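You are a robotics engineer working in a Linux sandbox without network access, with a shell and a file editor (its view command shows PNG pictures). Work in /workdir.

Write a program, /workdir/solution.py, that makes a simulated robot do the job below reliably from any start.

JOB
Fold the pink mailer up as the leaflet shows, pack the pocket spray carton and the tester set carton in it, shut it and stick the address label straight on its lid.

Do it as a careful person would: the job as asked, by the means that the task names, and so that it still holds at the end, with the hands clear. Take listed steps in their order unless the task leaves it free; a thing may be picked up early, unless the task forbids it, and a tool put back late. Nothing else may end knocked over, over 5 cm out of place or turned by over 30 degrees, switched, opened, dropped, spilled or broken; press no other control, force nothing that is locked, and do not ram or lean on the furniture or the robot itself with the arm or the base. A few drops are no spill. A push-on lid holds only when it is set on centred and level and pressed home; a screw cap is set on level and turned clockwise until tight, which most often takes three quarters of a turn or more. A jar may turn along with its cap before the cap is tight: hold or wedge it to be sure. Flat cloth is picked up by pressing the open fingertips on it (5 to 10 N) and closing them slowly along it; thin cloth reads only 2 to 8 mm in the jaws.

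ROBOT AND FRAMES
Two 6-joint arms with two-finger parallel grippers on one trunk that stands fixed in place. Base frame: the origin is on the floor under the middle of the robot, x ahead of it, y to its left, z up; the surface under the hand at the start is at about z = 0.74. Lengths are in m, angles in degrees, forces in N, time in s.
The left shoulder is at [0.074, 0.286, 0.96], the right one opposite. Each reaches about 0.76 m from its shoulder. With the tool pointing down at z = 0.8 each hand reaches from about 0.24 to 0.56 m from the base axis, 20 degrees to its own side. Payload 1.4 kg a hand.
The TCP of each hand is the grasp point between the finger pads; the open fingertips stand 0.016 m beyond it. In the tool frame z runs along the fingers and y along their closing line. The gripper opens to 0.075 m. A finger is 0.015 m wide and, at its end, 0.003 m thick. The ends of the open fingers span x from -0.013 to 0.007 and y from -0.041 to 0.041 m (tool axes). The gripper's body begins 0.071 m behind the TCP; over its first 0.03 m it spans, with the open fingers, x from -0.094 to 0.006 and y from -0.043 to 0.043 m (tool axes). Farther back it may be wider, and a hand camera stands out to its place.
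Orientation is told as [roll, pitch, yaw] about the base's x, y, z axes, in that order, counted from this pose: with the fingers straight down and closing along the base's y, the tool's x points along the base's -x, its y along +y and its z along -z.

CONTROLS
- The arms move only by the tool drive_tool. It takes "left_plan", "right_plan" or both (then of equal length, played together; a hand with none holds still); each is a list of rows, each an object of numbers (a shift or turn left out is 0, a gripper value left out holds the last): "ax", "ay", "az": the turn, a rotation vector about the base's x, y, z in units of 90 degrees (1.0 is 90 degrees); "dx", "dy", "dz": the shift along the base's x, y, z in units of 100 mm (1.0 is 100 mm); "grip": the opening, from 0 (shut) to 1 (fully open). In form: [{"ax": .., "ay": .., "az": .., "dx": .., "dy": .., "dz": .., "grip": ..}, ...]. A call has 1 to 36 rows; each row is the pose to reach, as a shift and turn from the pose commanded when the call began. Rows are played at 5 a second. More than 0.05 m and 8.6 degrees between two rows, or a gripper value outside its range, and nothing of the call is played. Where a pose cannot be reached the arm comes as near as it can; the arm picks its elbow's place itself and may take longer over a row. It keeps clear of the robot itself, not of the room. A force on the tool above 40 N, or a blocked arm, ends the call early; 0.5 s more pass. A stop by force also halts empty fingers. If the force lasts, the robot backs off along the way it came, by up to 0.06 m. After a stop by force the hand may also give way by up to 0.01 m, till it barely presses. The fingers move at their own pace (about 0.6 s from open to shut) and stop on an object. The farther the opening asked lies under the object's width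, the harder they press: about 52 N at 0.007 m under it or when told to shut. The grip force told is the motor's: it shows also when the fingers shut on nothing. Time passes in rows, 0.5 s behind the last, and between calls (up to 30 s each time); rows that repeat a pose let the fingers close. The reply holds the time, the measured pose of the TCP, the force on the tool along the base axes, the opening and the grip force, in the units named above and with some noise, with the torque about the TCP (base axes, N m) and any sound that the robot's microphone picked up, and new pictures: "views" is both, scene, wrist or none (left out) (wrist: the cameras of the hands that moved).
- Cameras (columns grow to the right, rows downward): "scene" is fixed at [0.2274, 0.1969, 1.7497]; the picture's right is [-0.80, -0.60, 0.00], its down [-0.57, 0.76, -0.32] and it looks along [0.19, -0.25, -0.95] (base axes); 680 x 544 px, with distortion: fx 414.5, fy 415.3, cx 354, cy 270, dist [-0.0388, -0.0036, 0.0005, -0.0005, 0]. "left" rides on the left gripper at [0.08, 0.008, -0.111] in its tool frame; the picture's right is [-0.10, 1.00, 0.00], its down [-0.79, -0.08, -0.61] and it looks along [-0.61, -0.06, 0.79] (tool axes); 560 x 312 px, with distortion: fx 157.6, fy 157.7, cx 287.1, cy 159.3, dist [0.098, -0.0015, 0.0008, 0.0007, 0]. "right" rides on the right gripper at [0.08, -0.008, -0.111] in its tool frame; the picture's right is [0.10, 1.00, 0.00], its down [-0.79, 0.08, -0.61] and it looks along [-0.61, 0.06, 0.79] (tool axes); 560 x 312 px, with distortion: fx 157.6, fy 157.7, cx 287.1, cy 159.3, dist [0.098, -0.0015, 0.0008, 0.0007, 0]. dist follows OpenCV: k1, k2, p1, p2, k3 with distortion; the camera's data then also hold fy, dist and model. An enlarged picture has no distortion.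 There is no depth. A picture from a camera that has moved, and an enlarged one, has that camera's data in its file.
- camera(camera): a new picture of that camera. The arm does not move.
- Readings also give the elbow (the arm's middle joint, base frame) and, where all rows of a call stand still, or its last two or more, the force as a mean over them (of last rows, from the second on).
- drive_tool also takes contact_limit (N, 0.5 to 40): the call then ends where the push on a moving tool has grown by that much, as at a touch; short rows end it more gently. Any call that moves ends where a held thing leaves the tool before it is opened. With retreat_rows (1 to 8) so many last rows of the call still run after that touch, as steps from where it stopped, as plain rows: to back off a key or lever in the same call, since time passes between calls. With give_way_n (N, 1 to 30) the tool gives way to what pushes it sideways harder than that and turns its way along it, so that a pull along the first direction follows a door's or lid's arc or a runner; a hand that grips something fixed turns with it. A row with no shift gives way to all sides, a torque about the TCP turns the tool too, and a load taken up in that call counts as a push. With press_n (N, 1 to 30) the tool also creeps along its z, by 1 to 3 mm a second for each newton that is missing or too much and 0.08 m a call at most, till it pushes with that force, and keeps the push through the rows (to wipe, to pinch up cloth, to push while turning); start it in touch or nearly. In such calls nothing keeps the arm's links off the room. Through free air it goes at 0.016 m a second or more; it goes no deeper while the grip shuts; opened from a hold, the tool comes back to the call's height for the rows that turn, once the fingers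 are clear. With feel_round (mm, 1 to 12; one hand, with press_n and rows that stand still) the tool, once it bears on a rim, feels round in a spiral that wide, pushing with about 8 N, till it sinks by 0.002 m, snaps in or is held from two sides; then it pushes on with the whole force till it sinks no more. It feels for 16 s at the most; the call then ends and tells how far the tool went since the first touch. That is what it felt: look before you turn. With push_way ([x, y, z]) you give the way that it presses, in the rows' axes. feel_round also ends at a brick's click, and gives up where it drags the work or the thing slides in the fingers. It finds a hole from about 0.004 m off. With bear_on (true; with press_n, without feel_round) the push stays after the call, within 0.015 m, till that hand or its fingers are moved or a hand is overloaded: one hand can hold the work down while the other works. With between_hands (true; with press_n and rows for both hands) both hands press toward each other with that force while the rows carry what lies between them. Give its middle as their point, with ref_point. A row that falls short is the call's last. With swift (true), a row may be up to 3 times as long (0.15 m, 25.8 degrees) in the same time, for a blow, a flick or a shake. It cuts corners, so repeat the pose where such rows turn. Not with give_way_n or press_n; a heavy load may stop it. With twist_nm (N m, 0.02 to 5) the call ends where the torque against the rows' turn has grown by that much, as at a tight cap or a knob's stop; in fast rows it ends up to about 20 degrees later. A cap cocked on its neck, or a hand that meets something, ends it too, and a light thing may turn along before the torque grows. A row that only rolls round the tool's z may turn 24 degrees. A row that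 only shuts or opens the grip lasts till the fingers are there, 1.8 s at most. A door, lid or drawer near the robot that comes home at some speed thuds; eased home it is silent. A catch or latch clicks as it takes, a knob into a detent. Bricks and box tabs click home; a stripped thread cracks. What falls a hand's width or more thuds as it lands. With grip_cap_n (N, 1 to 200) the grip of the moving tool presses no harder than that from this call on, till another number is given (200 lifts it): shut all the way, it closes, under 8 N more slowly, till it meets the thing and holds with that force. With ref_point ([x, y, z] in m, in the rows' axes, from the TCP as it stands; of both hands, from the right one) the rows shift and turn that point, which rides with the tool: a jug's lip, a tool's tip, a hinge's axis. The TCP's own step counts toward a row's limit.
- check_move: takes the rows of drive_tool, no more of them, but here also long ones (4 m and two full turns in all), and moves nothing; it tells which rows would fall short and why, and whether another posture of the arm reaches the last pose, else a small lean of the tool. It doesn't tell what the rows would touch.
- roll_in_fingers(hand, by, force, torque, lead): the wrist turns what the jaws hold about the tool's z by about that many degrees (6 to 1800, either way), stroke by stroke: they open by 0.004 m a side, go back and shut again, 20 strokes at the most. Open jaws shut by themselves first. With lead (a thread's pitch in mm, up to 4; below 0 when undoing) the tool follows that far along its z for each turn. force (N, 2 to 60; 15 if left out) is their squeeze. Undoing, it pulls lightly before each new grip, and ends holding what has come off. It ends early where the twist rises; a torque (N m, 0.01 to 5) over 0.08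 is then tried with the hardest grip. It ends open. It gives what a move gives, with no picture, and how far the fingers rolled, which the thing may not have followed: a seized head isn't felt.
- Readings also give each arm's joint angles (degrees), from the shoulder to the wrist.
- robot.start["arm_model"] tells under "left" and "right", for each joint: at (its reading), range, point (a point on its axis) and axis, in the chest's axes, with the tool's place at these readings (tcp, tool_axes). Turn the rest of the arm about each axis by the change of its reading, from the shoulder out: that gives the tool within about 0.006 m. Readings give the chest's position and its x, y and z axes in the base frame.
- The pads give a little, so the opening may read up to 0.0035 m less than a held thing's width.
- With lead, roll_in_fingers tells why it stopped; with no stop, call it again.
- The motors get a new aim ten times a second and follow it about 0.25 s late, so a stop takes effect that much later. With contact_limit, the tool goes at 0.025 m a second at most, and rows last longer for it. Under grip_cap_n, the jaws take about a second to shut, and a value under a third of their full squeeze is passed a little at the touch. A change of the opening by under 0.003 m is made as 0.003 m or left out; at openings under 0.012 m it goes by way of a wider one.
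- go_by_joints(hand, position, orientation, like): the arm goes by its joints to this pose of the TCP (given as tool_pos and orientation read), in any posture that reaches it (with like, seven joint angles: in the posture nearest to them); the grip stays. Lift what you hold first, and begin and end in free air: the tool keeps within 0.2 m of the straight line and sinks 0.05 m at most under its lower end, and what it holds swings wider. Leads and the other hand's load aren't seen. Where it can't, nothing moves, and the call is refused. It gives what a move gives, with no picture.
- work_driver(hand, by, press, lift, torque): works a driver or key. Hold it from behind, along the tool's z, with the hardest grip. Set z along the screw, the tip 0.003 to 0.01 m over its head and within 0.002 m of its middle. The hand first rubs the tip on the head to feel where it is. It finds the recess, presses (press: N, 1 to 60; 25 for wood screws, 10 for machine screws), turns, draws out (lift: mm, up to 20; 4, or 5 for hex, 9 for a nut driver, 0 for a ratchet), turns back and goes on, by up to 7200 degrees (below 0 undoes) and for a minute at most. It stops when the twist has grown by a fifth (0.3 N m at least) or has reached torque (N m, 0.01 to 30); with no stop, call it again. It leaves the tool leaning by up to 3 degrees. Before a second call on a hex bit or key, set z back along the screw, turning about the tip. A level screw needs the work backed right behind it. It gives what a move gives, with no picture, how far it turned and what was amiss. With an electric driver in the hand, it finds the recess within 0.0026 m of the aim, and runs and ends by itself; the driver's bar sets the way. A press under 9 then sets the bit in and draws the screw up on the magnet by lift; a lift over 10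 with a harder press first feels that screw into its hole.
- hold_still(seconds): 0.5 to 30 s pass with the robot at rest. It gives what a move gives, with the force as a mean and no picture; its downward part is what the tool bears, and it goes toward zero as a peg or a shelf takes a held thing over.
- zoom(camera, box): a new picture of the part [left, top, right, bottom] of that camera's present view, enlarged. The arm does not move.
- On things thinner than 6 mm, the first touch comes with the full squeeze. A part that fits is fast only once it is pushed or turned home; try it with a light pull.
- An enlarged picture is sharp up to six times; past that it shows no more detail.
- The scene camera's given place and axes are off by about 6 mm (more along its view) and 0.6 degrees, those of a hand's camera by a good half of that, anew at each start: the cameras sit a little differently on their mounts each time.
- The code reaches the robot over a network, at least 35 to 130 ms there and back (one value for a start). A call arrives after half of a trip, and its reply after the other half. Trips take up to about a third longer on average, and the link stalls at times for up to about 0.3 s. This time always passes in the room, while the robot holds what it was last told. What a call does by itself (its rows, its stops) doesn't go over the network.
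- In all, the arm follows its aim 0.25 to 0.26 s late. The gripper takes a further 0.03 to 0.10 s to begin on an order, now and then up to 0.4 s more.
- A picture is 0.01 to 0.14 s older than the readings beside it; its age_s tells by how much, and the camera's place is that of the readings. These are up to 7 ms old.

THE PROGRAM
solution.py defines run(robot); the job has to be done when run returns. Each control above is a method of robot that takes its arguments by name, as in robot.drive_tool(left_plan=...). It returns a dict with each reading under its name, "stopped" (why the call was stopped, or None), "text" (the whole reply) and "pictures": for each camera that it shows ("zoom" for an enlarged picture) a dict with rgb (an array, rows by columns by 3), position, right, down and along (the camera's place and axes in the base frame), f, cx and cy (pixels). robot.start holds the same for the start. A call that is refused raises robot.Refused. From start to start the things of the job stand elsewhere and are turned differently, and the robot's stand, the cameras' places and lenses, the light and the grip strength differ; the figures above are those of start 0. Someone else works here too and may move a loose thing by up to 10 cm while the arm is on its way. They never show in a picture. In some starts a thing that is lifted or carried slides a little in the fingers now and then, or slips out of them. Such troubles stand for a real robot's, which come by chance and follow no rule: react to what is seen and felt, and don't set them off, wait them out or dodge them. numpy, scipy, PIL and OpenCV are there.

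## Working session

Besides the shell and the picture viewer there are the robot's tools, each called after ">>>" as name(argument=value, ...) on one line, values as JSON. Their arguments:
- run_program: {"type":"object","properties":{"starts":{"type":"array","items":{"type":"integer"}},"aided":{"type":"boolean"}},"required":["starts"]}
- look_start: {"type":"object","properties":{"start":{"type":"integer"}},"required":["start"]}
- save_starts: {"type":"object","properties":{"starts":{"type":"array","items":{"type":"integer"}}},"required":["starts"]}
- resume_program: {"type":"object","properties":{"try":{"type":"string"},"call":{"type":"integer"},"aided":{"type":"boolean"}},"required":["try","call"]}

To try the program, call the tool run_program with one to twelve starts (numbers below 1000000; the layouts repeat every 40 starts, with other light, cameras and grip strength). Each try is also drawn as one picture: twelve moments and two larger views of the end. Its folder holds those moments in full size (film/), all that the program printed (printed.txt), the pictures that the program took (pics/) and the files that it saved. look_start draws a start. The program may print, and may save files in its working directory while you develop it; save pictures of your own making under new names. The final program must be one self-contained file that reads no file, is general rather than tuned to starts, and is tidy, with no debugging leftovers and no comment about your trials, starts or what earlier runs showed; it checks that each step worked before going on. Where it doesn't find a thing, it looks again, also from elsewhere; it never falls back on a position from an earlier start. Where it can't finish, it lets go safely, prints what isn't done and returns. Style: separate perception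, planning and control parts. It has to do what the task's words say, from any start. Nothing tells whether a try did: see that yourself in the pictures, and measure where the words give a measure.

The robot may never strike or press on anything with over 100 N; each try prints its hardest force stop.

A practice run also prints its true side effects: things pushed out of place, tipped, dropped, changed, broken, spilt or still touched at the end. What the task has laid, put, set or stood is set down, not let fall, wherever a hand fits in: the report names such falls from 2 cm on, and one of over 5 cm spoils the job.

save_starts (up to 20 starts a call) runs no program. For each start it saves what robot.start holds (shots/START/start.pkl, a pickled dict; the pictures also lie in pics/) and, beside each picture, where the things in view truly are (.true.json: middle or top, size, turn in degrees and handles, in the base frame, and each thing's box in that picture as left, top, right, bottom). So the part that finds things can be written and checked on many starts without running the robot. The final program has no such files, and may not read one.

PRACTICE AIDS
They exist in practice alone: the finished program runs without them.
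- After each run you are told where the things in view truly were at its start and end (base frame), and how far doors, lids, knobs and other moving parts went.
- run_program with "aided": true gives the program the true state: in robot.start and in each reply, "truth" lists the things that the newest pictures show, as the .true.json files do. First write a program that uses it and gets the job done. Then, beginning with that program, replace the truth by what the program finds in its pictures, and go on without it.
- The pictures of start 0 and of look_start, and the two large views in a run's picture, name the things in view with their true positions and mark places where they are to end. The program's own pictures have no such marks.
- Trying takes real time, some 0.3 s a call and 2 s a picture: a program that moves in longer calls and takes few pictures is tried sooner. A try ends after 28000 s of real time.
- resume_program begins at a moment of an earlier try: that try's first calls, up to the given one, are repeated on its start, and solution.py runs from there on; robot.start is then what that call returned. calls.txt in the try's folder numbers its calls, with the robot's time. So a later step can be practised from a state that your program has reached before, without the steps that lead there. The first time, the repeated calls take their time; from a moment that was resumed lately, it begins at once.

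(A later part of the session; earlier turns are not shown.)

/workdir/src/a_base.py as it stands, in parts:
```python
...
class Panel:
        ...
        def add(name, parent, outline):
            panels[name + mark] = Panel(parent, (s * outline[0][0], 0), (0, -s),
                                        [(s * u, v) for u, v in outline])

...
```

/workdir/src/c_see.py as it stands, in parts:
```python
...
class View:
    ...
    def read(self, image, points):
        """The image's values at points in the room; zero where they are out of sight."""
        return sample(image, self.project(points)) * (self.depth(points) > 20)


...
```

```bash
cd /workdir && cat src/j_steps.py
```

```text
# ============================================================== control: the steps

DRAG_FORCE = 13
STUCK = 35
CARTON_GRIP = 20
WEDGE_GRIP = 5
DOUBLE_WALL = 9
EAR_WELL_IN = 77
EAR_IN = 66
AJAR = 25
PRISED_LID = 4
SKIMMING = 2


class Handling(Eyes):
    """Taking hold of the mailer and the cartons and moving them about."""

    def __init__(self, robot):
        super().__init__(robot)
        self.berth = None

    def strayed(self):
        """Whether the mailer has left the place that it was brought to."""
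        return apart(self.base, self.berth) > 30

    def hold(self, hand, place, path=None):
        """Press on the mailer's base, or pinch it at one of the GRIPS and slide it along `path` or to its berth."""
        def way():
            steeper = steepening(self.base)
            return pinch_way(hand, place, self.folds, steeper) if place in GRIPS else hold_down_way(hand, steeper)

        if self.holds.get(hand, [None])[0] != place:
            self.park(OTHER[hand])
            stops = self.approach_mailer(hand, way)
            self.holds[hand] = place, (way()[0].tool - way()[1].tool)[:3, 3]
            self.go(hand, *stops)
        if place in GRIPS:
            self.require_card(hand)
            if path is not None or self.strayed():
                self.slide(hand, [self.berth] if path is None else path)
            self.go(hand, Stop(push=STEADYING))

    def slide(self, hand, path):
        """Take the pinched mailer through these poses."""
        held = inverse(self.base) @ self.rig[hand].aim.tool
        self.go(hand, Stop(), *(Stop(base @ held, speed=80) for base in path))
        self.base = self.berth = path[-1]
        self.require_card(hand)

    def require_card(self, hand):
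        require(0.6 < self.rig[hand].gap < 5, 'the fingers missed the card')

    def route(self, stage, mover, leeway=0):
        """The path to a better place for a stage, with cartons cleared off it; None if this one will do."""
        self.check_cartons()
        for _ in range(4):
            goal = stage.best_place(self.table, self.places)
            here, there = stage.rating(np.array([self.base, goal]), self.table, self.places)
            stays = here < there + leeway + (2.5 if apart(self.base, goal) > 15 else 25)
            path = self.base[None] if stays else plan_slide(mover, self.base, goal, self.table, self.places)
            swept = np.vstack([stage.swept(path[-1:]), mover.swept(path)])
            blocking = [name for name in CARTONS if name in self.places
                        and in_the_way(name, self.places[name], swept)]
            if not blocking:
                break
            self.insist(self.put_aside, blocking[0], swept)
        return path if len(path) > 1 else None

    def pull(self, tools):
        """Take both pressing hands through their poses, as long as the blank follows."""
        pulls, arms = {}, self.rig.arms
        for hand, arm in arms.items():
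            steps, lower = np.diff(tools[hand][:, :3, 3], axis=0), pose(UP * -np.clip(arm.lag[2], -8, 8))
            drags = steps / np.maximum(np.linalg.norm(steps, axis=1, keepdims=True), 3) * DRAG_FORCE / 2
            pulls[hand] = [Stop(lower @ tool, push=arm.aim.push + drag, speed=70)
                           for tool, drag in zip(tools[hand][1:], drags)]
        for first in range(0, len(pulls['left']), 4):
            self.move({hand: way[first:first + 4] for hand, way in pulls.items()}, in_step=True)
            require(all(np.linalg.norm(arm.lag) < STUCK for arm in arms.values()), 'the blank sticks')
        for _ in range(2):
            line = unit(arms['left'].tip - arms['right'].tip)
            stretch = line * (line @ (arms['left'].lag - arms['right'].lag)) / 2
            behind = {hand: (arm.lag - SIDE[hand] * stretch) * (1, 1, 0) for hand, arm in arms.items()}
            self.move({hand: [Stop(push=arm.aim.push + arm.push_for(behind[hand]), rest=0.4)]
                       for hand, arm in arms.items()})

    def drag(self, path):
        """Press both hands on the flat blank and draw it along as much of a path as they can."""
        tools, pressed = plan_drag(path, self.table, self.obstacles()), UP * -DRAG_FORCE
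        downs = {hand: Stop(tools[hand][0], 0, speed=LANDING) for hand in HANDS}
        for hand, down in downs.items():
            self.travel(hand, down.moved(UP * 35))
        self.move({hand: [down.moved(UP * 16, speed=80), down, down.but(push=pressed)] for hand, down in downs.items()})
        with suppress(Failure):
            self.pull(tools)
            self.move({hand: [Stop(push=pressed)] for hand in HANDS})
        self.base = path[len(tools['left']) - 1]
        self.move({hand: [Stop(self.rig[hand].tool), Stop(pose(UP * 40) @ self.rig[hand].tool)] for hand in HANDS})

    def lay_out_blank(self):
        stage, mover = wall_stage(), Stage(LID_LEFT, {}, {}, np.array([(0, 41, 0)]) + BASE_CORNERS / 2)
        for leeway in (0, 0, 0, 0, 3, 8, 20, 50):
            self.find_blank()
            path = self.route(stage, mover, leeway)
            if path is None:
                self.berth = self.base
                return
            self.drag(path)
        raise Failure('the blank does not follow the hands')

    def bring(self, stage, hand, place):
        """Pinch the mailer and slide it to where there is room for a stage."""
        steeper = steepening(self.base)
        mover = Stage(stage.facing, self.folds, {hand: pinch_way(hand, place, self.folds, steeper)[-1:]})
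        path = self.route(stage, mover)
        self.berth = self.base
        self.hold(hand, place, path)
        if steeper > 4:
            self.let_go(hand)

    def carton_room(self, name):
        return Room('left', hand_balls(CARTONS[name][1] + 20), self.obstacles(name) + mailer_blocks(self.base, self.folds))

    def draw_nearer(self, name):
        """Press on a carton that cannot be gripped where it lies, and slide it to a better place."""
        top = apply(self.places[name], UP * CARTONS[name][2])
        shift, rotation = plan_nudge(self.carton_room(name), self.table, top)
        pull = unit(shift)
        above, down, pressed = press_on(top, rotation, 7)
        self.travel('left', above.moved(UP * 15))
        self.go('left', above, down, pressed, pressed.moved(shift, push=pressed.push + pull * 3, speed=50),
                Stop(push=pressed.push))
        self.places[name] = pose(shift) @ self.places[name]
        self.back_off('left', UP * 40)

    def get_within_reach(self, name, goal_of):
        for _ in range(4):
            if plan_carry(self.carton_room(name), name, self.places[name], goal_of())[0] > 0:
                break
            self.draw_nearer(name)
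            self.look_at(name)

    def has_carton(self, name):
        return abs(self.rig['left'].gap - CARTONS[name][1]) < 6

    def pick_up(self, name, goal_of):
        """Lift a carton by a grip that suits its goal. Gives the tool in its axes, and the goal."""
        def plan():
            return plan_carry(self.carton_room(name), name, self.places[name], goal_of())

        def way():
            ease, held, _ = plan()
            require(ease >= 0, f'the {name} carton cannot be reached')
            grip = Stop(held, CARTONS[name][1] + 20, speed=50)
            return [grip.moved(UP * 35), grip.moved(UP * 24), grip]

        self.get_within_reach(name, goal_of)
        above, grip = self.approach('left', lambda: self.look_at(name), way, (SHAPES[name], self.places[name], {}))
        self.go('left', above, grip)
        self.go('left', Stop(gap=0, rest=1.2), grip_cap_n=CARTON_GRIP)
        self.go('left', grip.moved(UP * 25, gap=0))
        return plan()[1:]

    @contextmanager
    def carrying(self, name, held):
        """The moves inside take a lifted carton to its goal, where it is let go; or else it is put back."""
        arm, origin = self.rig['left'], self.places.pop(name)
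        arm.cargo = carton_balls(name, held)
        try:
            require(self.has_carton(name), f'the {name} carton slipped from the fingers')
            yield
        except Failure:
            self.places[name] = origin
            if self.has_carton(name):
                above, low = setting_way(origin, held, 25)
                self.travel('left', above)
                self.go('left', low)
            raise
        finally:
            arm.cargo = NO_BALLS
            self.go('left', Stop(gap=CARTONS[name][1] + 5, rest=0.6), grip_cap_n=FULL_GRIP)
            self.back_off('left', (arm.tool @ inverse(held))[:3, 2] * 80)

    def set_down(self, name, low):
        require(self.has_carton(name), f'the {name} carton slipped from the fingers')
        self.go('left', low)

    def put_aside(self, name, swept):
        self.park('right')
        self.look_at(name)
        self.get_within_reach(name, lambda: self.places[name])
        spot = plan_parking(self.carton_room(name), name, self.table, self.places, swept)
        held, goal = self.pick_up(name, lambda: spot)
        with self.carrying(name, held):
            above, low = setting_way(pose(UP * 1.5) @ goal, held, 25)
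            self.travel('left', above)
            self.set_down(name, low)
            self.places[name] = goal
        self.look_at(name)
        self.park('left')


class Job(Handling):
    """The steps of the leaflet. Each looks at what it has done and fails if that is not right."""

    def __init__(self, robot):
        super().__init__(robot)
        self.label_grip = None

    def raise_back_wall(self):
        flat = self.folds.get('back', 0) < 10
        self.hold('right', 'base')
        if flat and self.strayed():
            self.lay_out_blank()
            self.hold('right', 'base')
        self.look('left')
        with self.folding(['scene', 'right'], ['back'], WALLS_UP['back'], range(0, 101, 4)):
            if flat:
                loosen, pinch, swing = prise_way()
                self.work('left', loosen)
                self.play('left', [stop.moved(UP * (SKIMMING - self.rig['left'].lag[2])) for stop in pinch])
                self.require_card('left')
                self.folds['lid'] = PRISED_LID
                self.play('left', swing + back_wall_way())
            else:
                self.work('left', back_wall_way())
        require(self.folds['back'] > 70, 'the back wall does not stand')

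    def get_under_front_wall(self, under):
        """The left hand tilts the mailer by its lid for the right one, and then holds it down."""
        self.hold('left', 'lid')
        tilt, standing = tilt_way(self.folds, steepening(self.base)), self.folds
        self.folds = {**standing, 'back': 88}
        self.look('right')
        self.travel('right', under[0].placed(self.base))
        self.play('left', tilt)
        self.play('right', under[1:])
        self.play('left', tilt[-2:0:-1])
        self.let_go('left')
        self.work('left', hold_down_way('left', steepening(self.base)))
        self.folds = {**standing, 'back': standing['back'] - 6}
        self.holds['left'] = 'base', UP * 14

    def raise_front_wall(self):
        under, rise, bend = front_wall_way()
        with self.folding(['scene', 'right'], ['front'], WALLS_UP['front'], range(0, 101, 4)):
            if self.folds.get('front', 0) < 25:
                self.get_under_front_wall(under)
            else:
                self.hold('left', 'base')
                self.work('right', under)
            self.play('right', rise)
            self.play('left', step_back_way(steepening(self.base)))
            self.holds['left'] = 'base', vec(0, -18, 22)
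            self.play('right', bend)
            self.folds.update(FRONT_EARS_SPRUNG)
        require(self.folds['front'] > 72, 'the front wall does not stand')

    def fold_ear(self, hand, wall, least):
        ear = f'{wall} ear{MARK[hand]}'
        self.hold(OTHER[hand], 'lid' if (hand, wall) == ('right', 'back') else 'front')
        self.look(hand)
        with self.folding([hand], [ear], 90, range(0, 125, 5)):
            self.work(hand, ear_way(hand, wall))
        require(self.folds[ear] > least, f'a {wall} ear does not stay in')

    def fold_ears(self, hand, least):
        front, back = (f'{wall} ear{MARK[hand]}' for wall in ('front', 'back'))
        if self.folds.get(front, 0) < least:
            self.fold_ear(hand, 'front', least)
        if self.folds.get(back, 0) < least:
            self.fold_ear(hand, 'back', least)
            self.measure([hand], [front], range(0, 125, 5), 20)
        if self.folds[front] < least:
            self.fold_ear(hand, 'front', least)

    def scoop_side_flap(self, hand):
        """The other hand lifts the mailer, so that this one gets under the flap."""
        holder, (way, lifts) = OTHER[hand], scoop_way(hand)
        held = self.rig[holder].aim
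        loose = held.but(push=(0, 0, 0), speed=80)
        self.travel(hand, way[0].placed(self.base))
        self.go(holder, loose, loose.moved(UP * lifts[0]))
        self.play(hand, way[1:2])
        self.move({holder: [loose.moved(UP * lift, speed=200) for lift in lifts[2:]],
                   hand: [stop.placed(self.base).but(speed=200) for stop in way[2:]]}, in_step=True)
        self.go(holder, loose.but(speed=LANDING), held.moved(self.base[:3, 1] * -2 * (hand == 'right')))
        self.require_card(holder)

    def seat_tab(self, hand):
        """Lean on the inner wall, then free the outer one: the pad drags the tab into its slot."""
        holder, arm = OTHER[hand], self.rig[hand]
        outward = self.base[:3, 0] * -SIDE[hand]
        held, leaning = self.rig[holder].aim, Stop(arm.tool, push=outward * 7.5 + arm.tool[:3, 2] * 6 - UP * 5)
        self.move({hand: [leaning], holder: [Stop(push=outward * -4 - UP * 12)]})
        self.go(hand, leaning.moved(outward * 4 - UP * 2, gap=15, rest=0.8))
        self.move({hand: [Stop(arm.tool)], holder: [held]})
        self.go(hand, Stop(gap=24, rest=0.4))
        self.back_off(hand, arm.tool[:3, 2] * -75)

    def roll_side_wall(self, hand):
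        flap = [name + MARK[hand] for name in ('outer', 'top', 'inner')]
        self.hold(OTHER[hand], 'lid' if hand == 'right' else 'front')
        self.look(hand)
        self.rig.heard = ''
        curled = self.folds.get(flap[0], 0) > 20
        *roll, squeeze = roll_way(hand, curled)
        with self.folding([hand], flap, 90, (0, 25, 50, 90)):
            if curled:
                self.work(hand, roll)
            else:
                self.scoop_side_flap(hand)
                self.play(hand, roll)
            self.play(hand, [squeeze])
            if self.rig[hand].gap > DOUBLE_WALL:
                self.play(hand, [*roll[-2:], squeeze])
            require(self.rig[hand].gap > CARD * 2, 'the fingers missed the side wall')
            self.seat_tab(hand)
        require(self.folds[flap[0]] > 80, 'a side wall does not stay up')
        self.folds.update(side_folded(hand))

    def lock_side_wall(self, hand):
        if 'click' not in self.rig.heard:
            self.hold(OTHER[hand], 'lid' if hand == 'right' else 'front')
            self.look(hand)
            self.work(hand, click_way(hand))
        require('click' in self.rig.heard, 'a side wall does not lock')
        self.park(hand)

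    def pack(self, name):
        self.park('right')
        self.look('left')
        self.look_at(name)
        if not in_tray(name, self.places[name], self.base):
            held, goal = self.pick_up(name, lambda: packed_place(name, self.base))
            goal = inverse(self.base) @ goal
            with self.carrying(name, held):
                self.set_down(name, *self.approach_mailer('left', lambda: setting_way(goal, held, 70), True))
                self.places[name] = self.base @ pose(goal[:3, 3] * (1, 1, 0) + UP * RESTING_HEIGHT[name])
            self.look_at(name)
        require(in_tray(name, self.places[name], self.base), f'the {name} carton is not in the mailer')
        del self.places[name]

    def fold_wing(self, hand):
        wing = 'wing' + MARK[hand]
        self.hold(OTHER[hand], 'tuck')
        self.look(hand)
        with self.folding([hand], [wing], 100, range(0, 135, 5), 130):
            self.work(hand, wing_way(hand))
        require(self.folds[wing] > 85, 'a wing does not stay in')
        self.park(hand)

    def fold_tuck(self, hand):
        self.hold(hand, 'tuck')
        with self.folding([hand], ['tuck'], 48, range(0, 95, 5), 170):
            self.work(OTHER[hand], anchor_way(OTHER[hand]))
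            self.holds[OTHER[hand]] = 'rim', UP * 30
            self.play(hand, tuck_way(hand))
            del self.holds[hand]
            self.park(OTHER[hand])
        require(self.folds['tuck'] > 25, 'the tuck flap does not stay bent')

    def anchor_aside(self, hand):
        self.work(hand, side_anchor_way(hand))
        self.holds[hand] = 'rim', vec(-SIDE[hand] * 20, 0, 25)

    def reopen_lid(self, hand):
        way = self.approach_mailer(hand, lambda: LidWays(hand, self.folds).reopen())
        with self.folding([hand], ['lid'], 5, range(-30, 61, 5), 130):
            self.anchor_aside(OTHER[hand])
            self.go(hand, *way)
            self.park(OTHER[hand])
        self.measure([hand], ['tuck'], range(0, 95, 5), 170)
        require(self.folds['lid'] < AJAR, 'the lid does not open again')

    def ready_lid(self, hand):
        """Undo a try in which the tuck flap missed: stand the lid up and bring the mailer back."""
        if self.folds.get('lid', 0) > AJAR:
            self.reopen_lid(hand)
        if self.strayed():
            self.hold(OTHER[hand], 'front')
            self.park(OTHER[hand])

    def shut_lid(self, hand):
        tucked = self.folds.get('lid', 0) > TUCKED_IN
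        if not tucked:
            self.ready_lid(hand)
        way = self.approach_mailer(hand, lambda: (LidWays.land if tucked else LidWays.bend)(LidWays(hand, self.folds)))
        lid = LidWays(hand, self.folds)
        with self.folding([hand], ['lid'], 90, range(0, 95, 5), 50):
            if not tucked:
                self.anchor_aside(OTHER[hand])
            self.go(hand, *way, grip_cap_n=WEDGE_GRIP)
            if not tucked:
                self.play(hand, lid.swing())
                self.let_go(OTHER[hand])
            self.play(hand, lid.home())
            self.folds.update(SHUT)
            self.park(OTHER[hand])
        if self.folds['lid'] < TUCKED_IN:
            self.folds.update({'tuck': 55, 'wing+': 100, 'wing-': 100})
        require(self.folds['lid'] > 84, 'the lid does not stay shut')
        self.park(hand)

    def take_label(self):
        self.look('right')
        self.go('right', *self.approach('right', lambda: self.look_at('label'), self.label_grip.take_way))
        require(agreement([self.rig.view('right')], SHAPES['label'], self.places['label']) < 0.15,
                'the label is still on the feeder')

    def lay_label(self):
        arm, way = self.rig['right'], [stop.placed(LABEL_SPOT) for stop in self.label_grip.lay_way()]
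        arm.cargo = self.label_grip.label_balls()
        hover, *rest = self.approach_mailer('right', lambda: way, True)
        arm.cargo = NO_BALLS
        self.go('right', hover)
        shift = self.look_at_hovering_label()
        self.go('right', *(stop.moved(shift) for stop in [hover, *rest]))

    def press_label(self):
        self.go('right', *self.approach('right', self.look_at_lid, smooth_way))
        label = self.look_at_lid()[1]
        require(on_lid(inverse(self.base) @ label), 'the label does not lie straight on the lid')

    def get_ready(self):
        self.insist(self.calibrate, HIGH_LOOKS)
        self.find_things()
        self.insist(self.lay_out_blank)
        self.insist(self.calibrate, CLOSE_LOOKS)

    def fold_walls(self):
        self.insist(self.raise_back_wall, tries=5)
        self.insist(self.raise_front_wall)

    def fold_sides(self):
        for hand in ('right', 'left'):
            self.insist(self.bring, side_stage(hand), OTHER[hand], 'front')
            with suppress(Failure):
                self.insist(self.fold_ears, hand, EAR_WELL_IN)
            self.insist(self.fold_ears, hand, EAR_IN)
            self.insist(self.roll_side_wall, hand)
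            self.insist(self.lock_side_wall, hand)
        self.folds.update(TRAY)

    def pack_cartons(self):
        for name in CARTONS:
            self.insist(self.pack, name, tries=4)

    def shut(self):
        hand, self.label_grip = plan_finish(self.table, self.places['label'])
        self.insist(self.bring, lid_stage(hand, self.label_grip), OTHER[hand], 'tuck')
        self.insist(self.fold_wing, hand)
        self.insist(self.fold_wing, OTHER[hand])
        self.insist(self.fold_tuck, hand)
        self.insist(self.shut_lid, hand, tries=5)

    def label(self):
        self.insist(self.take_label)
        self.insist(self.lay_label, tries=1)
        self.insist(self.press_label, tries=2)
```

```bash
cd /workdir && cat src/g_ctrl.py src/i_eyes.py
```

```text
# ============================================================== control

ROWS_PER_SECOND = 5
ROWS_PER_CALL = 36
JOINT_STIFFNESS = vec(80, 80, 80, 10, 10, 10)
JOINT_FRICTION = vec(0.3, 0.5, 0.35, 0.25, 0.15, 0.08)
UNSEEN_GIVE = 0.1
MOST_GIVE = 15
MOST_LAG = 102
TURN_SPEED = 36
SHORTFALL = 0.035
NO_BALLS = np.zeros((0, 4))


def missed_by(text):
    return max(map(float, re.findall(r'short by ([\d.]+) m', text)), default=0)


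class Arm:
    """One arm: what its motors read, what it was told, and how far both are from the truth."""

    def __init__(self, hand):
        self.hand = hand
        self.offsets = np.zeros(6)
        self.mount = np.zeros(6)
        self.sag = np.zeros(6)
        self.cargo = NO_BALLS
        self.reading = self.joints = self.gap = self.command = self.aim = None
        self.command_guessed = False

    def balls(self, gap):
        """The balls in tool axes that fill the hand and what it carries."""
        return np.vstack([hand_balls(gap), self.cargo])

    def update(self, reply):
        hand = self.hand
        angles = Rotation.from_euler('xyz', reply[hand + '_orientation'], degrees=True)
        self.reading = pose(vec(*reply[hand + '_tool_pos']) * 1000, angles.as_matrix() @ DOWN)
        self.gap, self.joints = reply[hand + '_finger_gap'] * 1000, reply[hand + '_joint angles']

    def relax(self):
        """Take the measured pose as the commanded one, as the robot roughly does after a stop."""
        self.command, self.command_guessed = self.reading, self.aim is not None
        self.aim = Stop(self.tool, self.aim.gap if self.aim else min(self.gap, FULL_GAP))

    def fall_short(self, by):
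        """The robot has held its command back by so many millimetres, but does not tell which way."""
        shift, swing = (self.command - self.reading)[:3, 3], turn_of((self.command @ inverse(self.reading))[:3, :3])
        part = max(0, 1 - by / max(np.linalg.norm(shift), 1))
        self.command = pose(self.reading[:3, 3] + shift * part, turn(swing * part) @ self.reading[:3, :3])
        self.aim, self.command_guessed = Stop(self.tool, self.aim.gap), True

    def recalibrate(self, offsets, mount):
        self.offsets, self.mount = offsets, mount
        self.aim = Stop(self.shifted(self.command, offsets - self.sag), self.aim.gap)

    def learn_sag(self, rate=0.6):
        """In free air, what the joints lag behind their aim is made up for from now on."""
        if joint_room(self.hand, self.reading) > 2:
            self.sag = np.clip(self.sag + rate * self.give, -2, 2)

    def shifted(self, tool, offsets):
        joints = joints_for(self.hand, tool)
        return tool_pose(self.hand, joints + offsets) @ inverse(tool_pose(self.hand, joints)) @ tool

    @property
    def give(self):
        """How far the joints lie behind their command because of a load."""
        return joints_for(self.hand, self.command) - joints_for(self.hand, self.reading) - self.sag

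    @property
    def tool(self):
        return self.shifted(self.reading, self.offsets - UNSEEN_GIVE * self.give)

    @property
    def tip(self):
        return apply(self.tool, TIP)

    @property
    def lag(self):
        """How far the fingertips are from where they were sent."""
        return apply(self.aim.tool, TIP) - self.tip

    @property
    def load(self):
        """The force that the fingertips exert, from how far the soft joints give way."""
        torques = JOINT_STIFFNESS * np.radians(self.give)
        slopes = tip_slopes(self.hand, joints_for(self.hand, self.reading)) / JOINT_FRICTION
        return np.linalg.lstsq(slopes.T, torques / JOINT_FRICTION, rcond=None)[0]

    def push_for(self, shift):
        """The added force that moves the fingertips by `shift` under an unchanged load."""
        slopes = tip_slopes(self.hand, joints_for(self.hand, self.reading))
        return np.linalg.solve(slopes / JOINT_STIFFNESS @ slopes.T, shift / 1000)

    def command_for(self, stop):
        joints, give = joints_for(self.hand, stop.tool), 0
        if stop.push.any():
            slopes = tip_slopes(self.hand, joints)
            give = np.degrees(stop.push @ slopes / JOINT_STIFFNESS) * (1 + UNSEEN_GIVE)
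            lag = 1000 * np.linalg.norm(slopes @ np.radians(give))
            give /= max(1, np.linalg.norm(give) / MOST_GIVE, lag / MOST_LAG)
        return self.shifted(stop.tool, nearest_in_range(self.hand, joints + give + self.sag - self.offsets) - joints)

    def legs(self, stops, least=None):
        """For each stop, the stops that lead there, one for each row and no fewer than `least` says."""
        here, legs = self.aim, []
        for stop, fewest in zip(stops, least or [1] * len(stops)):
            rows = []
            there = stop.but(tool=here.tool if stop.tool is None else stop.tool,
                             gap=here.gap if stop.gap is None else stop.gap)
            start, end = apply(here.tool, TIP), apply(there.tool, TIP)
            swing = turn_of(there.tool[:3, :3] @ here.tool[:3, :3].T)
            first, last = self.command_for(here), self.command_for(there)
            count = int(np.ceil(max(
                ROWS_PER_SECOND * np.linalg.norm(end - start) / there.speed,
                ROWS_PER_SECOND * np.linalg.norm(swing) / TURN_SPEED,
                np.linalg.norm(there.push - here.push) / 3,
                np.linalg.norm((last - first)[:3, 3]) / 42,
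                np.linalg.norm(turn_of(last[:3, :3] @ first[:3, :3].T)) / 7.8, fewest) - 0.01))
            for part in np.arange(1, count + 1) / count:
                rows.append(Stop(
                    tip_at(start + (end - start) * part, turn(swing * part) @ here.tool[:3, :3]),
                    here.gap + (there.gap - here.gap) * part,
                    here.push + (there.push - here.push) * part))
            legs.append(rows + rows[-1:] * round(there.rest * ROWS_PER_SECOND))
            here = there
        return legs

    def plan(self, rows):
        """The rows as drive_tool takes them."""
        keys = ('dx', 'dy', 'dz', 'ax', 'ay', 'az', 'grip')
        plan, swing = [], vec(0, 0, 0)
        for row in rows:
            command = self.command_for(row)
            before, swing = swing, turn_of(command[:3, :3] @ self.command[:3, :3].T)
            if np.linalg.norm(swing - before) > 180:
                swing = swing - 360 * unit(swing)
            values = *(command - self.command)[:3, 3] / 100, *swing / 90, np.clip(row.gap / FULL_GAP, 0, 1)
            plan.append(dict(zip(keys, map(float, values))))
        return plan


class Rig:
    """Both arms and the cameras, in true millimetres."""

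    def __init__(self, robot):
        self.robot = robot
        self.arms = {hand: Arm(hand) for hand in HANDS}
        self.scene_place = vec(*robot.start['pictures']['scene']['position']) * 1000
        self.scene_error = np.eye(4)
        self.gains = {camera: white_balance(picture['rgb'])
                      for camera, picture in robot.start['pictures'].items()}
        self.heard = ''
        self.take(robot.start)
        for arm in self.arms.values():
            arm.relax()

    def __getitem__(self, hand):
        return self.arms[hand]

    def take(self, reply):
        for hand, arm in self.arms.items():
            if hand + '_tool_pos' in reply:
                arm.update(reply)
        self.heard += reply['text']
        return reply

    def move(self, ways, in_step=False, resumes=6, **options):
        """Play each hand's stops, `in_step` stop by stop; False if that was cut short."""
        least = None
        if in_step:
            least = [max(map(len, pair)) for pair in zip(*(self[hand].legs(ways[hand]) for hand in HANDS))]
        rows = {hand: sum(self[hand].legs(stops, least), []) for hand, stops in ways.items()}
        count = max(map(len, rows.values()))
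        rows = {hand: way + way[-1:] * (count - len(way)) for hand, way in rows.items()}
        for first in range(0, count, ROWS_PER_CALL):
            plans = {hand + '_plan': self[hand].plan(way[first:first + ROWS_PER_CALL])
                     for hand, way in rows.items()}
            try:
                reply = self.take(self.robot.drive_tool(**plans, **options))
            except self.robot.Refused:
                return False
            text, stopped = reply['text'], reply['stopped']
            cut = re.search(r'(?:stopped in|the arm can:) row (\d+)', stopped or text)
            played = min(count, first + (int(cut[1]) if cut else ROWS_PER_CALL))
            for hand, way in rows.items():
                self[hand].aim, self[hand].command = way[played - 1], self[hand].command_for(way[played - 1])
            if cut or stopped:
                rest = {hand: rows.get(hand, [])[played:] or [arm.aim] for hand, arm in self.arms.items()}
                short = missed_by(text)
                for hand, arm in self.arms.items():
                    if stopped:
                        arm.relax()
                    elif hand + ' hand out of reach' in text:
                        arm.fall_short(short * 1000)
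                if not stopped and played == count:
                    return short < SHORTFALL
                harmless = 'held thing left' in stopped if stopped else short < SHORTFALL
                return harmless and resumes > 0 and self.move(rest, resumes=resumes - 1, **options)
        return True

    def confirm_command(self, hand):
        """In free air, give the command outright if it is only guessed at or the joints belie it."""
        arm = self[hand]
        if (arm.command_guessed or abs(arm.give + arm.sag).max() > 1.5) and joint_room(hand, arm.command) > 5:
            angles = Rotation.from_matrix(arm.command[:3, :3] @ DOWN.T).as_euler('xyz', degrees=True)
            with suppress(self.robot.Refused):
                self.take(self.robot.go_by_joints(hand=hand, position=(arm.command[:3, 3] / 1000).tolist(),
                                                  orientation=angles.tolist(), like=list(arm.joints)))
                arm.command_guessed = False

    def would_miss(self, hand, stops):
        """By how many metres the robot would keep the hand from these stops."""
        picked = stops[::-(len(stops) // ROWS_PER_CALL + 1)][::-1]
        try:
            text = self.robot.check_move(**{hand + '_plan': self[hand].plan(picked)})['text']
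        except self.robot.Refused:
            return 0.001
        return max(0.001, missed_by(text)) if 'fall short' in text else 0

    def view(self, camera, box=None):
        """A new picture, placed where its camera truly is as far as that is known."""
        if box is None:
            picture = self.robot.camera(camera=camera)['pictures'][camera]
        else:
            picture = self.robot.zoom(camera=camera, box=[int(b) for b in box])['pictures']['zoom']
        return self.placed(camera, picture)

    def placed(self, camera, picture):
        view = View(picture, self.gains[camera])
        if camera == 'scene':
            view.frame = self.scene_error @ view.told
        else:
            arm = self[camera]
            view.hand, view.reading, view.gap = camera, arm.reading, arm.gap
            view.frame = camera_place(view, arm.tool, arm.mount)
        for hand, arm in self.arms.items():
            view.hide_behind(*whole_arm_balls(hand, arm.tool, arm.balls(arm.gap)))
        return view

    def place_again(self, view):
        """Put an earlier picture where the newest calibration says that it was taken."""
        if view.hand:
            arm = self[view.hand]
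            view.frame = camera_place(view, arm.shifted(view.reading, arm.offsets), arm.mount)
        else:
            view.frame = self.scene_error @ view.told


# ============================================================== control: looking

FINGERTIP_BOX = (200, 100, 380, 200)
HIGH_LOOKS = [(170, 0, 10, 0), (70, 15, 10, -60)]
CLOSE_LOOKS = [(50, 0, 10, 0), (50, 45, 10, 0), (60, 15, 25, 20), (60, 10, 0, -70), (110, 10, 5, 0)]
SEARCH_SPOTS = [(480, 60), (480, 300), (330, 330), (600, 200)]


class Eyes(Hands):
    """Looking for things, and finding out how far the robot is from what it reads."""

    def __init__(self, robot):
        super().__init__(robot)
        self.survey = Survey(self.rig)
        self.overviews = [self.rig.placed(*entry) for entry in robot.start['pictures'].items()]

    def look_from(self, hand, spot, height, inward, forward, yaw):
        rotation = lean(hand, inward, forward, yaw)
        tool = tip_at(spot + UP * height - rotation[:, 2] * (1, 1, 0) * 40, rotation)
        self.travel(hand, Stop(within_reach(hand, tool), FULL_GAP))
        return self.rig.view(hand)

    def find(self, shape, yaws, views, hands, height=TABLE, least=0.5):
        """Search the whole table in these pictures, then with the hands' cameras until the thing is there."""
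        for hand, (x, y) in [(None, (0, 0))] + [(hand, spot) for spot in SEARCH_SPOTS for hand in hands]:
            if hand:
                views = [self.look_from(hand, vec(x, SIDE[hand] * y, TABLE), 200, 0, 12, 0)]
                self.park(hand)
            rough, score = search(views, shape, yaws, height=height) if views else (None, 0)
            if score > least:
                return refine(views, shape, rough)[0]
        raise Failure(f'the {shape.colour} thing is nowhere to be seen')

    def overview(self):
        """The scene camera's picture with both hands out of the way."""
        self.park(*HANDS)
        self.overviews.append(self.rig.view('scene'))
        return self.overviews[-1]

    def find_blank(self):
        self.base = self.find(MAILER, range(0, 360, 6), [self.overview()], HANDS)

    def calibrate(self, looks):
        """Picture the flat blank from the scene camera and from several poses of each hand."""
        survey, rough = self.survey, looks is HIGH_LOOKS
        self.find_blank()
        survey.blank_lies_at(self.base)
        rim = MAILER.points('outline', self.base, {})
        survey.add_picture(self.rig.view('scene', self.overviews[-1].box_round(rim)), True)
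        for hand in HANDS:
            used = 0
            for k, look in enumerate(looks):
                view = self.look_from(hand, apply(survey.blank, (0, 20, 0)), *look)
                used += survey.add_picture(view, rough)
                if rough:
                    self.overviews.append(view)
                elif k % 3 == 0:
                    survey.add_fingertips(self.rig.view(hand, FINGERTIP_BOX))
                survey.settle()
            self.park(hand)
            require(used >= len(looks) / 2, f'the {hand} camera does not make out the blank')
        self.base, after = survey.blank, locate([self.overview()], MAILER, survey.blank)
        if after and apart(after[0], self.base) > 8:
            survey.forget_placing()
            raise Failure('the blank was moved')

    def find_thing(self, name, views):
        if name == 'label':
            self.places[name] = self.find(SHAPES[name], range(-180, 0, 9), views, ['right'], TABLE + FEEDER[2], 0.72)
        else:
            self.places[name] = self.find(SHAPES[name], range(0, 180, 9), views, ['left'])

    def find_things(self):
        for view in self.overviews:
            self.rig.place_again(view)
        for name in SHAPES:
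            self.find_thing(name, self.overviews)
        self.look_at('label')
        self.table = Table(self.overviews, self.obstacles() + mailer_blocks(self.base, {}))

    def loose_folds(self):
        """The creases that may have sprung a little, with the degrees by which they may be off."""
        if self.folds.get('inner-', 0) > 80:
            return {'lid': 3, **{name: 6 for name in ('tuck', 'wing+', 'wing-') if name in self.folds}}
        walls = FRONT_EARS_SPRUNG if self.folds.get('inner+', 0) > 80 else WALLS_UP
        return {name: 3 for name in walls if name in self.folds}

    def view_of(self, hand, point, *lean_of_hand):
        self.let_go(hand)
        self.travel(hand, Stop(plan_look(self.room(hand), point, *lean_of_hand), FULL_GAP))
        return self.rig.view(hand)

    def mailer_view(self, camera, height=20):
        middle, crosswise = self.base[:3, 3] + UP * height, abs(self.base[0, 0])
        if camera == 'left' and crosswise > 0.7 and 'right' not in self.holds:
            return self.view_of(camera, middle + (-110, -40, 0), 5)
        if camera in HANDS:
            return self.view_of(camera, middle + (-55 * crosswise, SIDE[camera] * 50, 0), 35)
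        surroundings = apply(self.base, np.c_[arc((0, 0), 250, 0, 330, 12), np.zeros(12)])
        return self.rig.view('scene', self.overview().box_round(surroundings))

    def spot_mailer(self, views):
        found = locate(views, MAILER, self.base, self.folds, self.loose_folds())
        if found:
            self.base, self.folds = found
        return bool(found)

    def look(self, hand):
        """Find the mailer anew with this hand's camera, if need be with the scene camera's help."""
        if not self.spot_mailer([self.mailer_view(hand)]):
            self.park(hand)
            views = [self.rig.view('scene'), self.look_from(hand, self.base[:3, 3], 300, 20, 12, 0)]
            require(self.spot_mailer(views) and self.spot_mailer([self.mailer_view(hand)]),
                    'the mailer is not where it was')
        return MAILER, self.base, self.folds

    def measure(self, cameras, creases, angles, height):
        views = [self.mailer_view(camera, height) for camera in cameras]
        fit = fit_fold(views, self.base, self.folds, self.loose_folds(), creases, angles)
        require(agreement(views, MAILER, *fit) > 0.5, 'the mailer is not where it was')
        self.base, self.folds = fit

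    @contextmanager
    def folding(self, cameras, creases, aim, angles, height=20):
        """Whether the moves inside go well or not, the creases that they bend are measured afterwards."""
        try:
            yield
        except Failure:
            self.stand_clear()
        self.folds = {**self.folds, **dict.fromkeys(creases, aim)}
        self.measure(cameras, creases, angles, height)

    def look_at(self, name):
        """Find a carton or the label anew from close by; search the table if it is gone."""
        hand, shape = 'right' if name == 'label' else 'left', SHAPES[name]
        for attempt in range(4):
            place = self.places[name]
            view = self.view_of(hand, place[:3, 3], 10 * attempt)
            view.clear &= 1 - view.cover([apply(panel_frames(self.base, self.folds)['front'], PANELS['front'].outline)])
            found = locate([view], shape, place)
            if found:
                self.places[name] = found[0]
                if apart(found[0], place) < 40:
                    return shape, found[0], {}
            else:
                self.find_thing(name, [self.overview()] * (attempt % 2 == 0))
        raise Failure(f'the {name} cannot be made out')

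    def check_cartons(self):
        """Look again at those of the waiting cartons that seem to have been moved."""
        waiting = [name for name in CARTONS if name in self.places]
        views = [self.rig.view('scene')] if waiting else []
        for name in waiting:
            if agreement(views, SHAPES[name], self.places[name]) < -0.2:
                self.look_at(name)
                self.park('left')

    def look_at_hovering_label(self):
        """The level shift that puts the far edge of the label in the jaws over its place on the lid."""
        shape, meant = SHAPES['label'], self.base @ LABEL_HOVERING
        view = self.rig.view('scene', self.overviews[-1].box_round(apply(self.base, BASE_CORNERS * 1.4 + UP * WALL)))
        found, _, agreed = refine([view], shape, meant, reach=20)
        view.clear &= 1 - view.cover([apply(found, shape.faces['top'].outline * 1.2)])
        base = refine([view], MAILER, self.base, self.folds)[0]
        return (apply(base @ LABEL_HOVERING, FAR_EDGE) - apply(found, FAR_EDGE)) * (1, 1, 0) * (agreed > 12)

    def look_at_lid(self):
        """Find the label that lies on the shut mailer, and the mailer under it."""
        for inward in (0, 25):
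            meant = self.base @ LABEL_SPOT
            views = [self.view_of('right', meant[:3, 3], inward)]
            found = locate(views, SHAPES['label'], meant)
            if found:
                bases = self.base, found[0] @ inverse(LABEL_SPOT)
                self.base = max((refine(views, MAILER, base, self.folds) for base in bases),
                                key=lambda fit: fit[2])[0]
                return SHAPES['label'], found[0], {}
        raise Failure('the label is not seen on the lid')

    def approach(self, hand, sight, way_of, seen=None):
        """Go to the start of a way that is given in a thing's axes, and give the rest of it.

        `sight` looks at the thing, unless it was just `seen`, and again if it seems moved on arrival."""
        before = None
        for _ in range(4):
            shape, place, folds = seen or sight()
            way = way_of()
            self.travel(hand, way[0].placed(place))
            view = self.rig.view(hand)
            if (before is not None and apart(before, place) < 6) or not was_moved([view], shape, place, folds):
                if shape is not MAILER:
                    place = refine_with_height(view, shape, place)
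                return [stop.placed(place) for stop in way[1:]]
            before, seen = place, None
        raise Failure('a thing does not lie still')

    def approach_mailer(self, hand, way_of, looked=False):
        seen = (MAILER, self.base, self.folds) if looked else None
        return self.approach(hand, lambda: self.look(hand), way_of, seen)
```

```bash
cd /workdir && cat src/*.py > /tmp/all.py && python - <<'E'
import ast,re,collections
src=open('/tmp/all.py').read()
t=ast.parse(src)
names=collections.Counter(re.findall(r'[A-Za-z_]\w*',src))
defs=set()
for n in ast.walk(t):
    if isinstance(n,(ast.FunctionDef,ast.ClassDef)): defs.add(n.name)
    if isinstance(n,ast.Name) and isinstance(n.ctx,ast.Store): defs.add(n.id)
    if isinstance(n,ast.Attribute) and isinstance(n.ctx,ast.Store): defs.add(n.attr)
    if isinstance(n,ast.arg): defs.add(n.arg)
print('once:',[d for d in defs if names[d]==1])
# unused locals/args per function
for f in ast.walk(t):
    if isinstance(f,ast.FunctionDef):
        st={n.id for n in ast.walk(f) if isinstance(n,ast.Name) and isinstance(n.ctx,ast.Store)}|{a.arg for a in f.args.args}
        ld={n.id for n in ast.walk(f) if isinstance(n,ast.Name) and isinstance(n.ctx,ast.Load)}
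        u=st-ld-{'_','self'}
        if u: print(f.name,u)
for i,l in enumerate(src.split('\n'),1):
    if len(l)>120: print(i,len(l),l)
    if '#' in l and not l.startswith('# ====='): print('C',i,l)
print([l for l in src.split('\n') if l.startswith('# =====')])
E
grep -n "\.load\b\|JOINT_FRICTION" src/*.py; python -m pyflakes /tmp/all.py 2>&1 | head
```

```text
once: ['pointing', '__getitem__', 'run']
C 188 # Label axes: u across, v along it from the free end to the far end, origin at its middle.
C 998 # These ways are lists of stops in the mailer's axes.
2364 123         return Room('left', hand_balls(CARTONS[name][1] + 20), self.obstacles(name) + mailer_blocks(self.base, self.folds))
['# ============================================================== geometry', "# ============================================================== the mailer's shape", "# ============================================================== the other things' shapes", "# ============================================================== the robot's shape", '# ============================================================== perception: pictures', '# ============================================================== perception: things', "# ============================================================== perception: the robot's own errors", '# ============================================================== planning: room to move', '# ============================================================== planning: the folds', '# ============================================================== planning: the cartons', '# ============================================================== planning: the label', '# ============================================================== planning: places on the table', '# ==============================================================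 control', '# ============================================================== control: the job', '# ============================================================== control: looking', '# ============================================================== control: the steps']
src/g_ctrl.py:8:JOINT_FRICTION = vec(0.3, 0.5, 0.35, 0.25, 0.15, 0.08)
src/g_ctrl.py:90:        slopes = tip_slopes(self.hand, joints_for(self.hand, self.reading)) / JOINT_FRICTION
src/g_ctrl.py:91:        return np.linalg.lstsq(slopes.T, torques / JOINT_FRICTION, rcond=None)[0]
python3.13: No module named pyflakes
```

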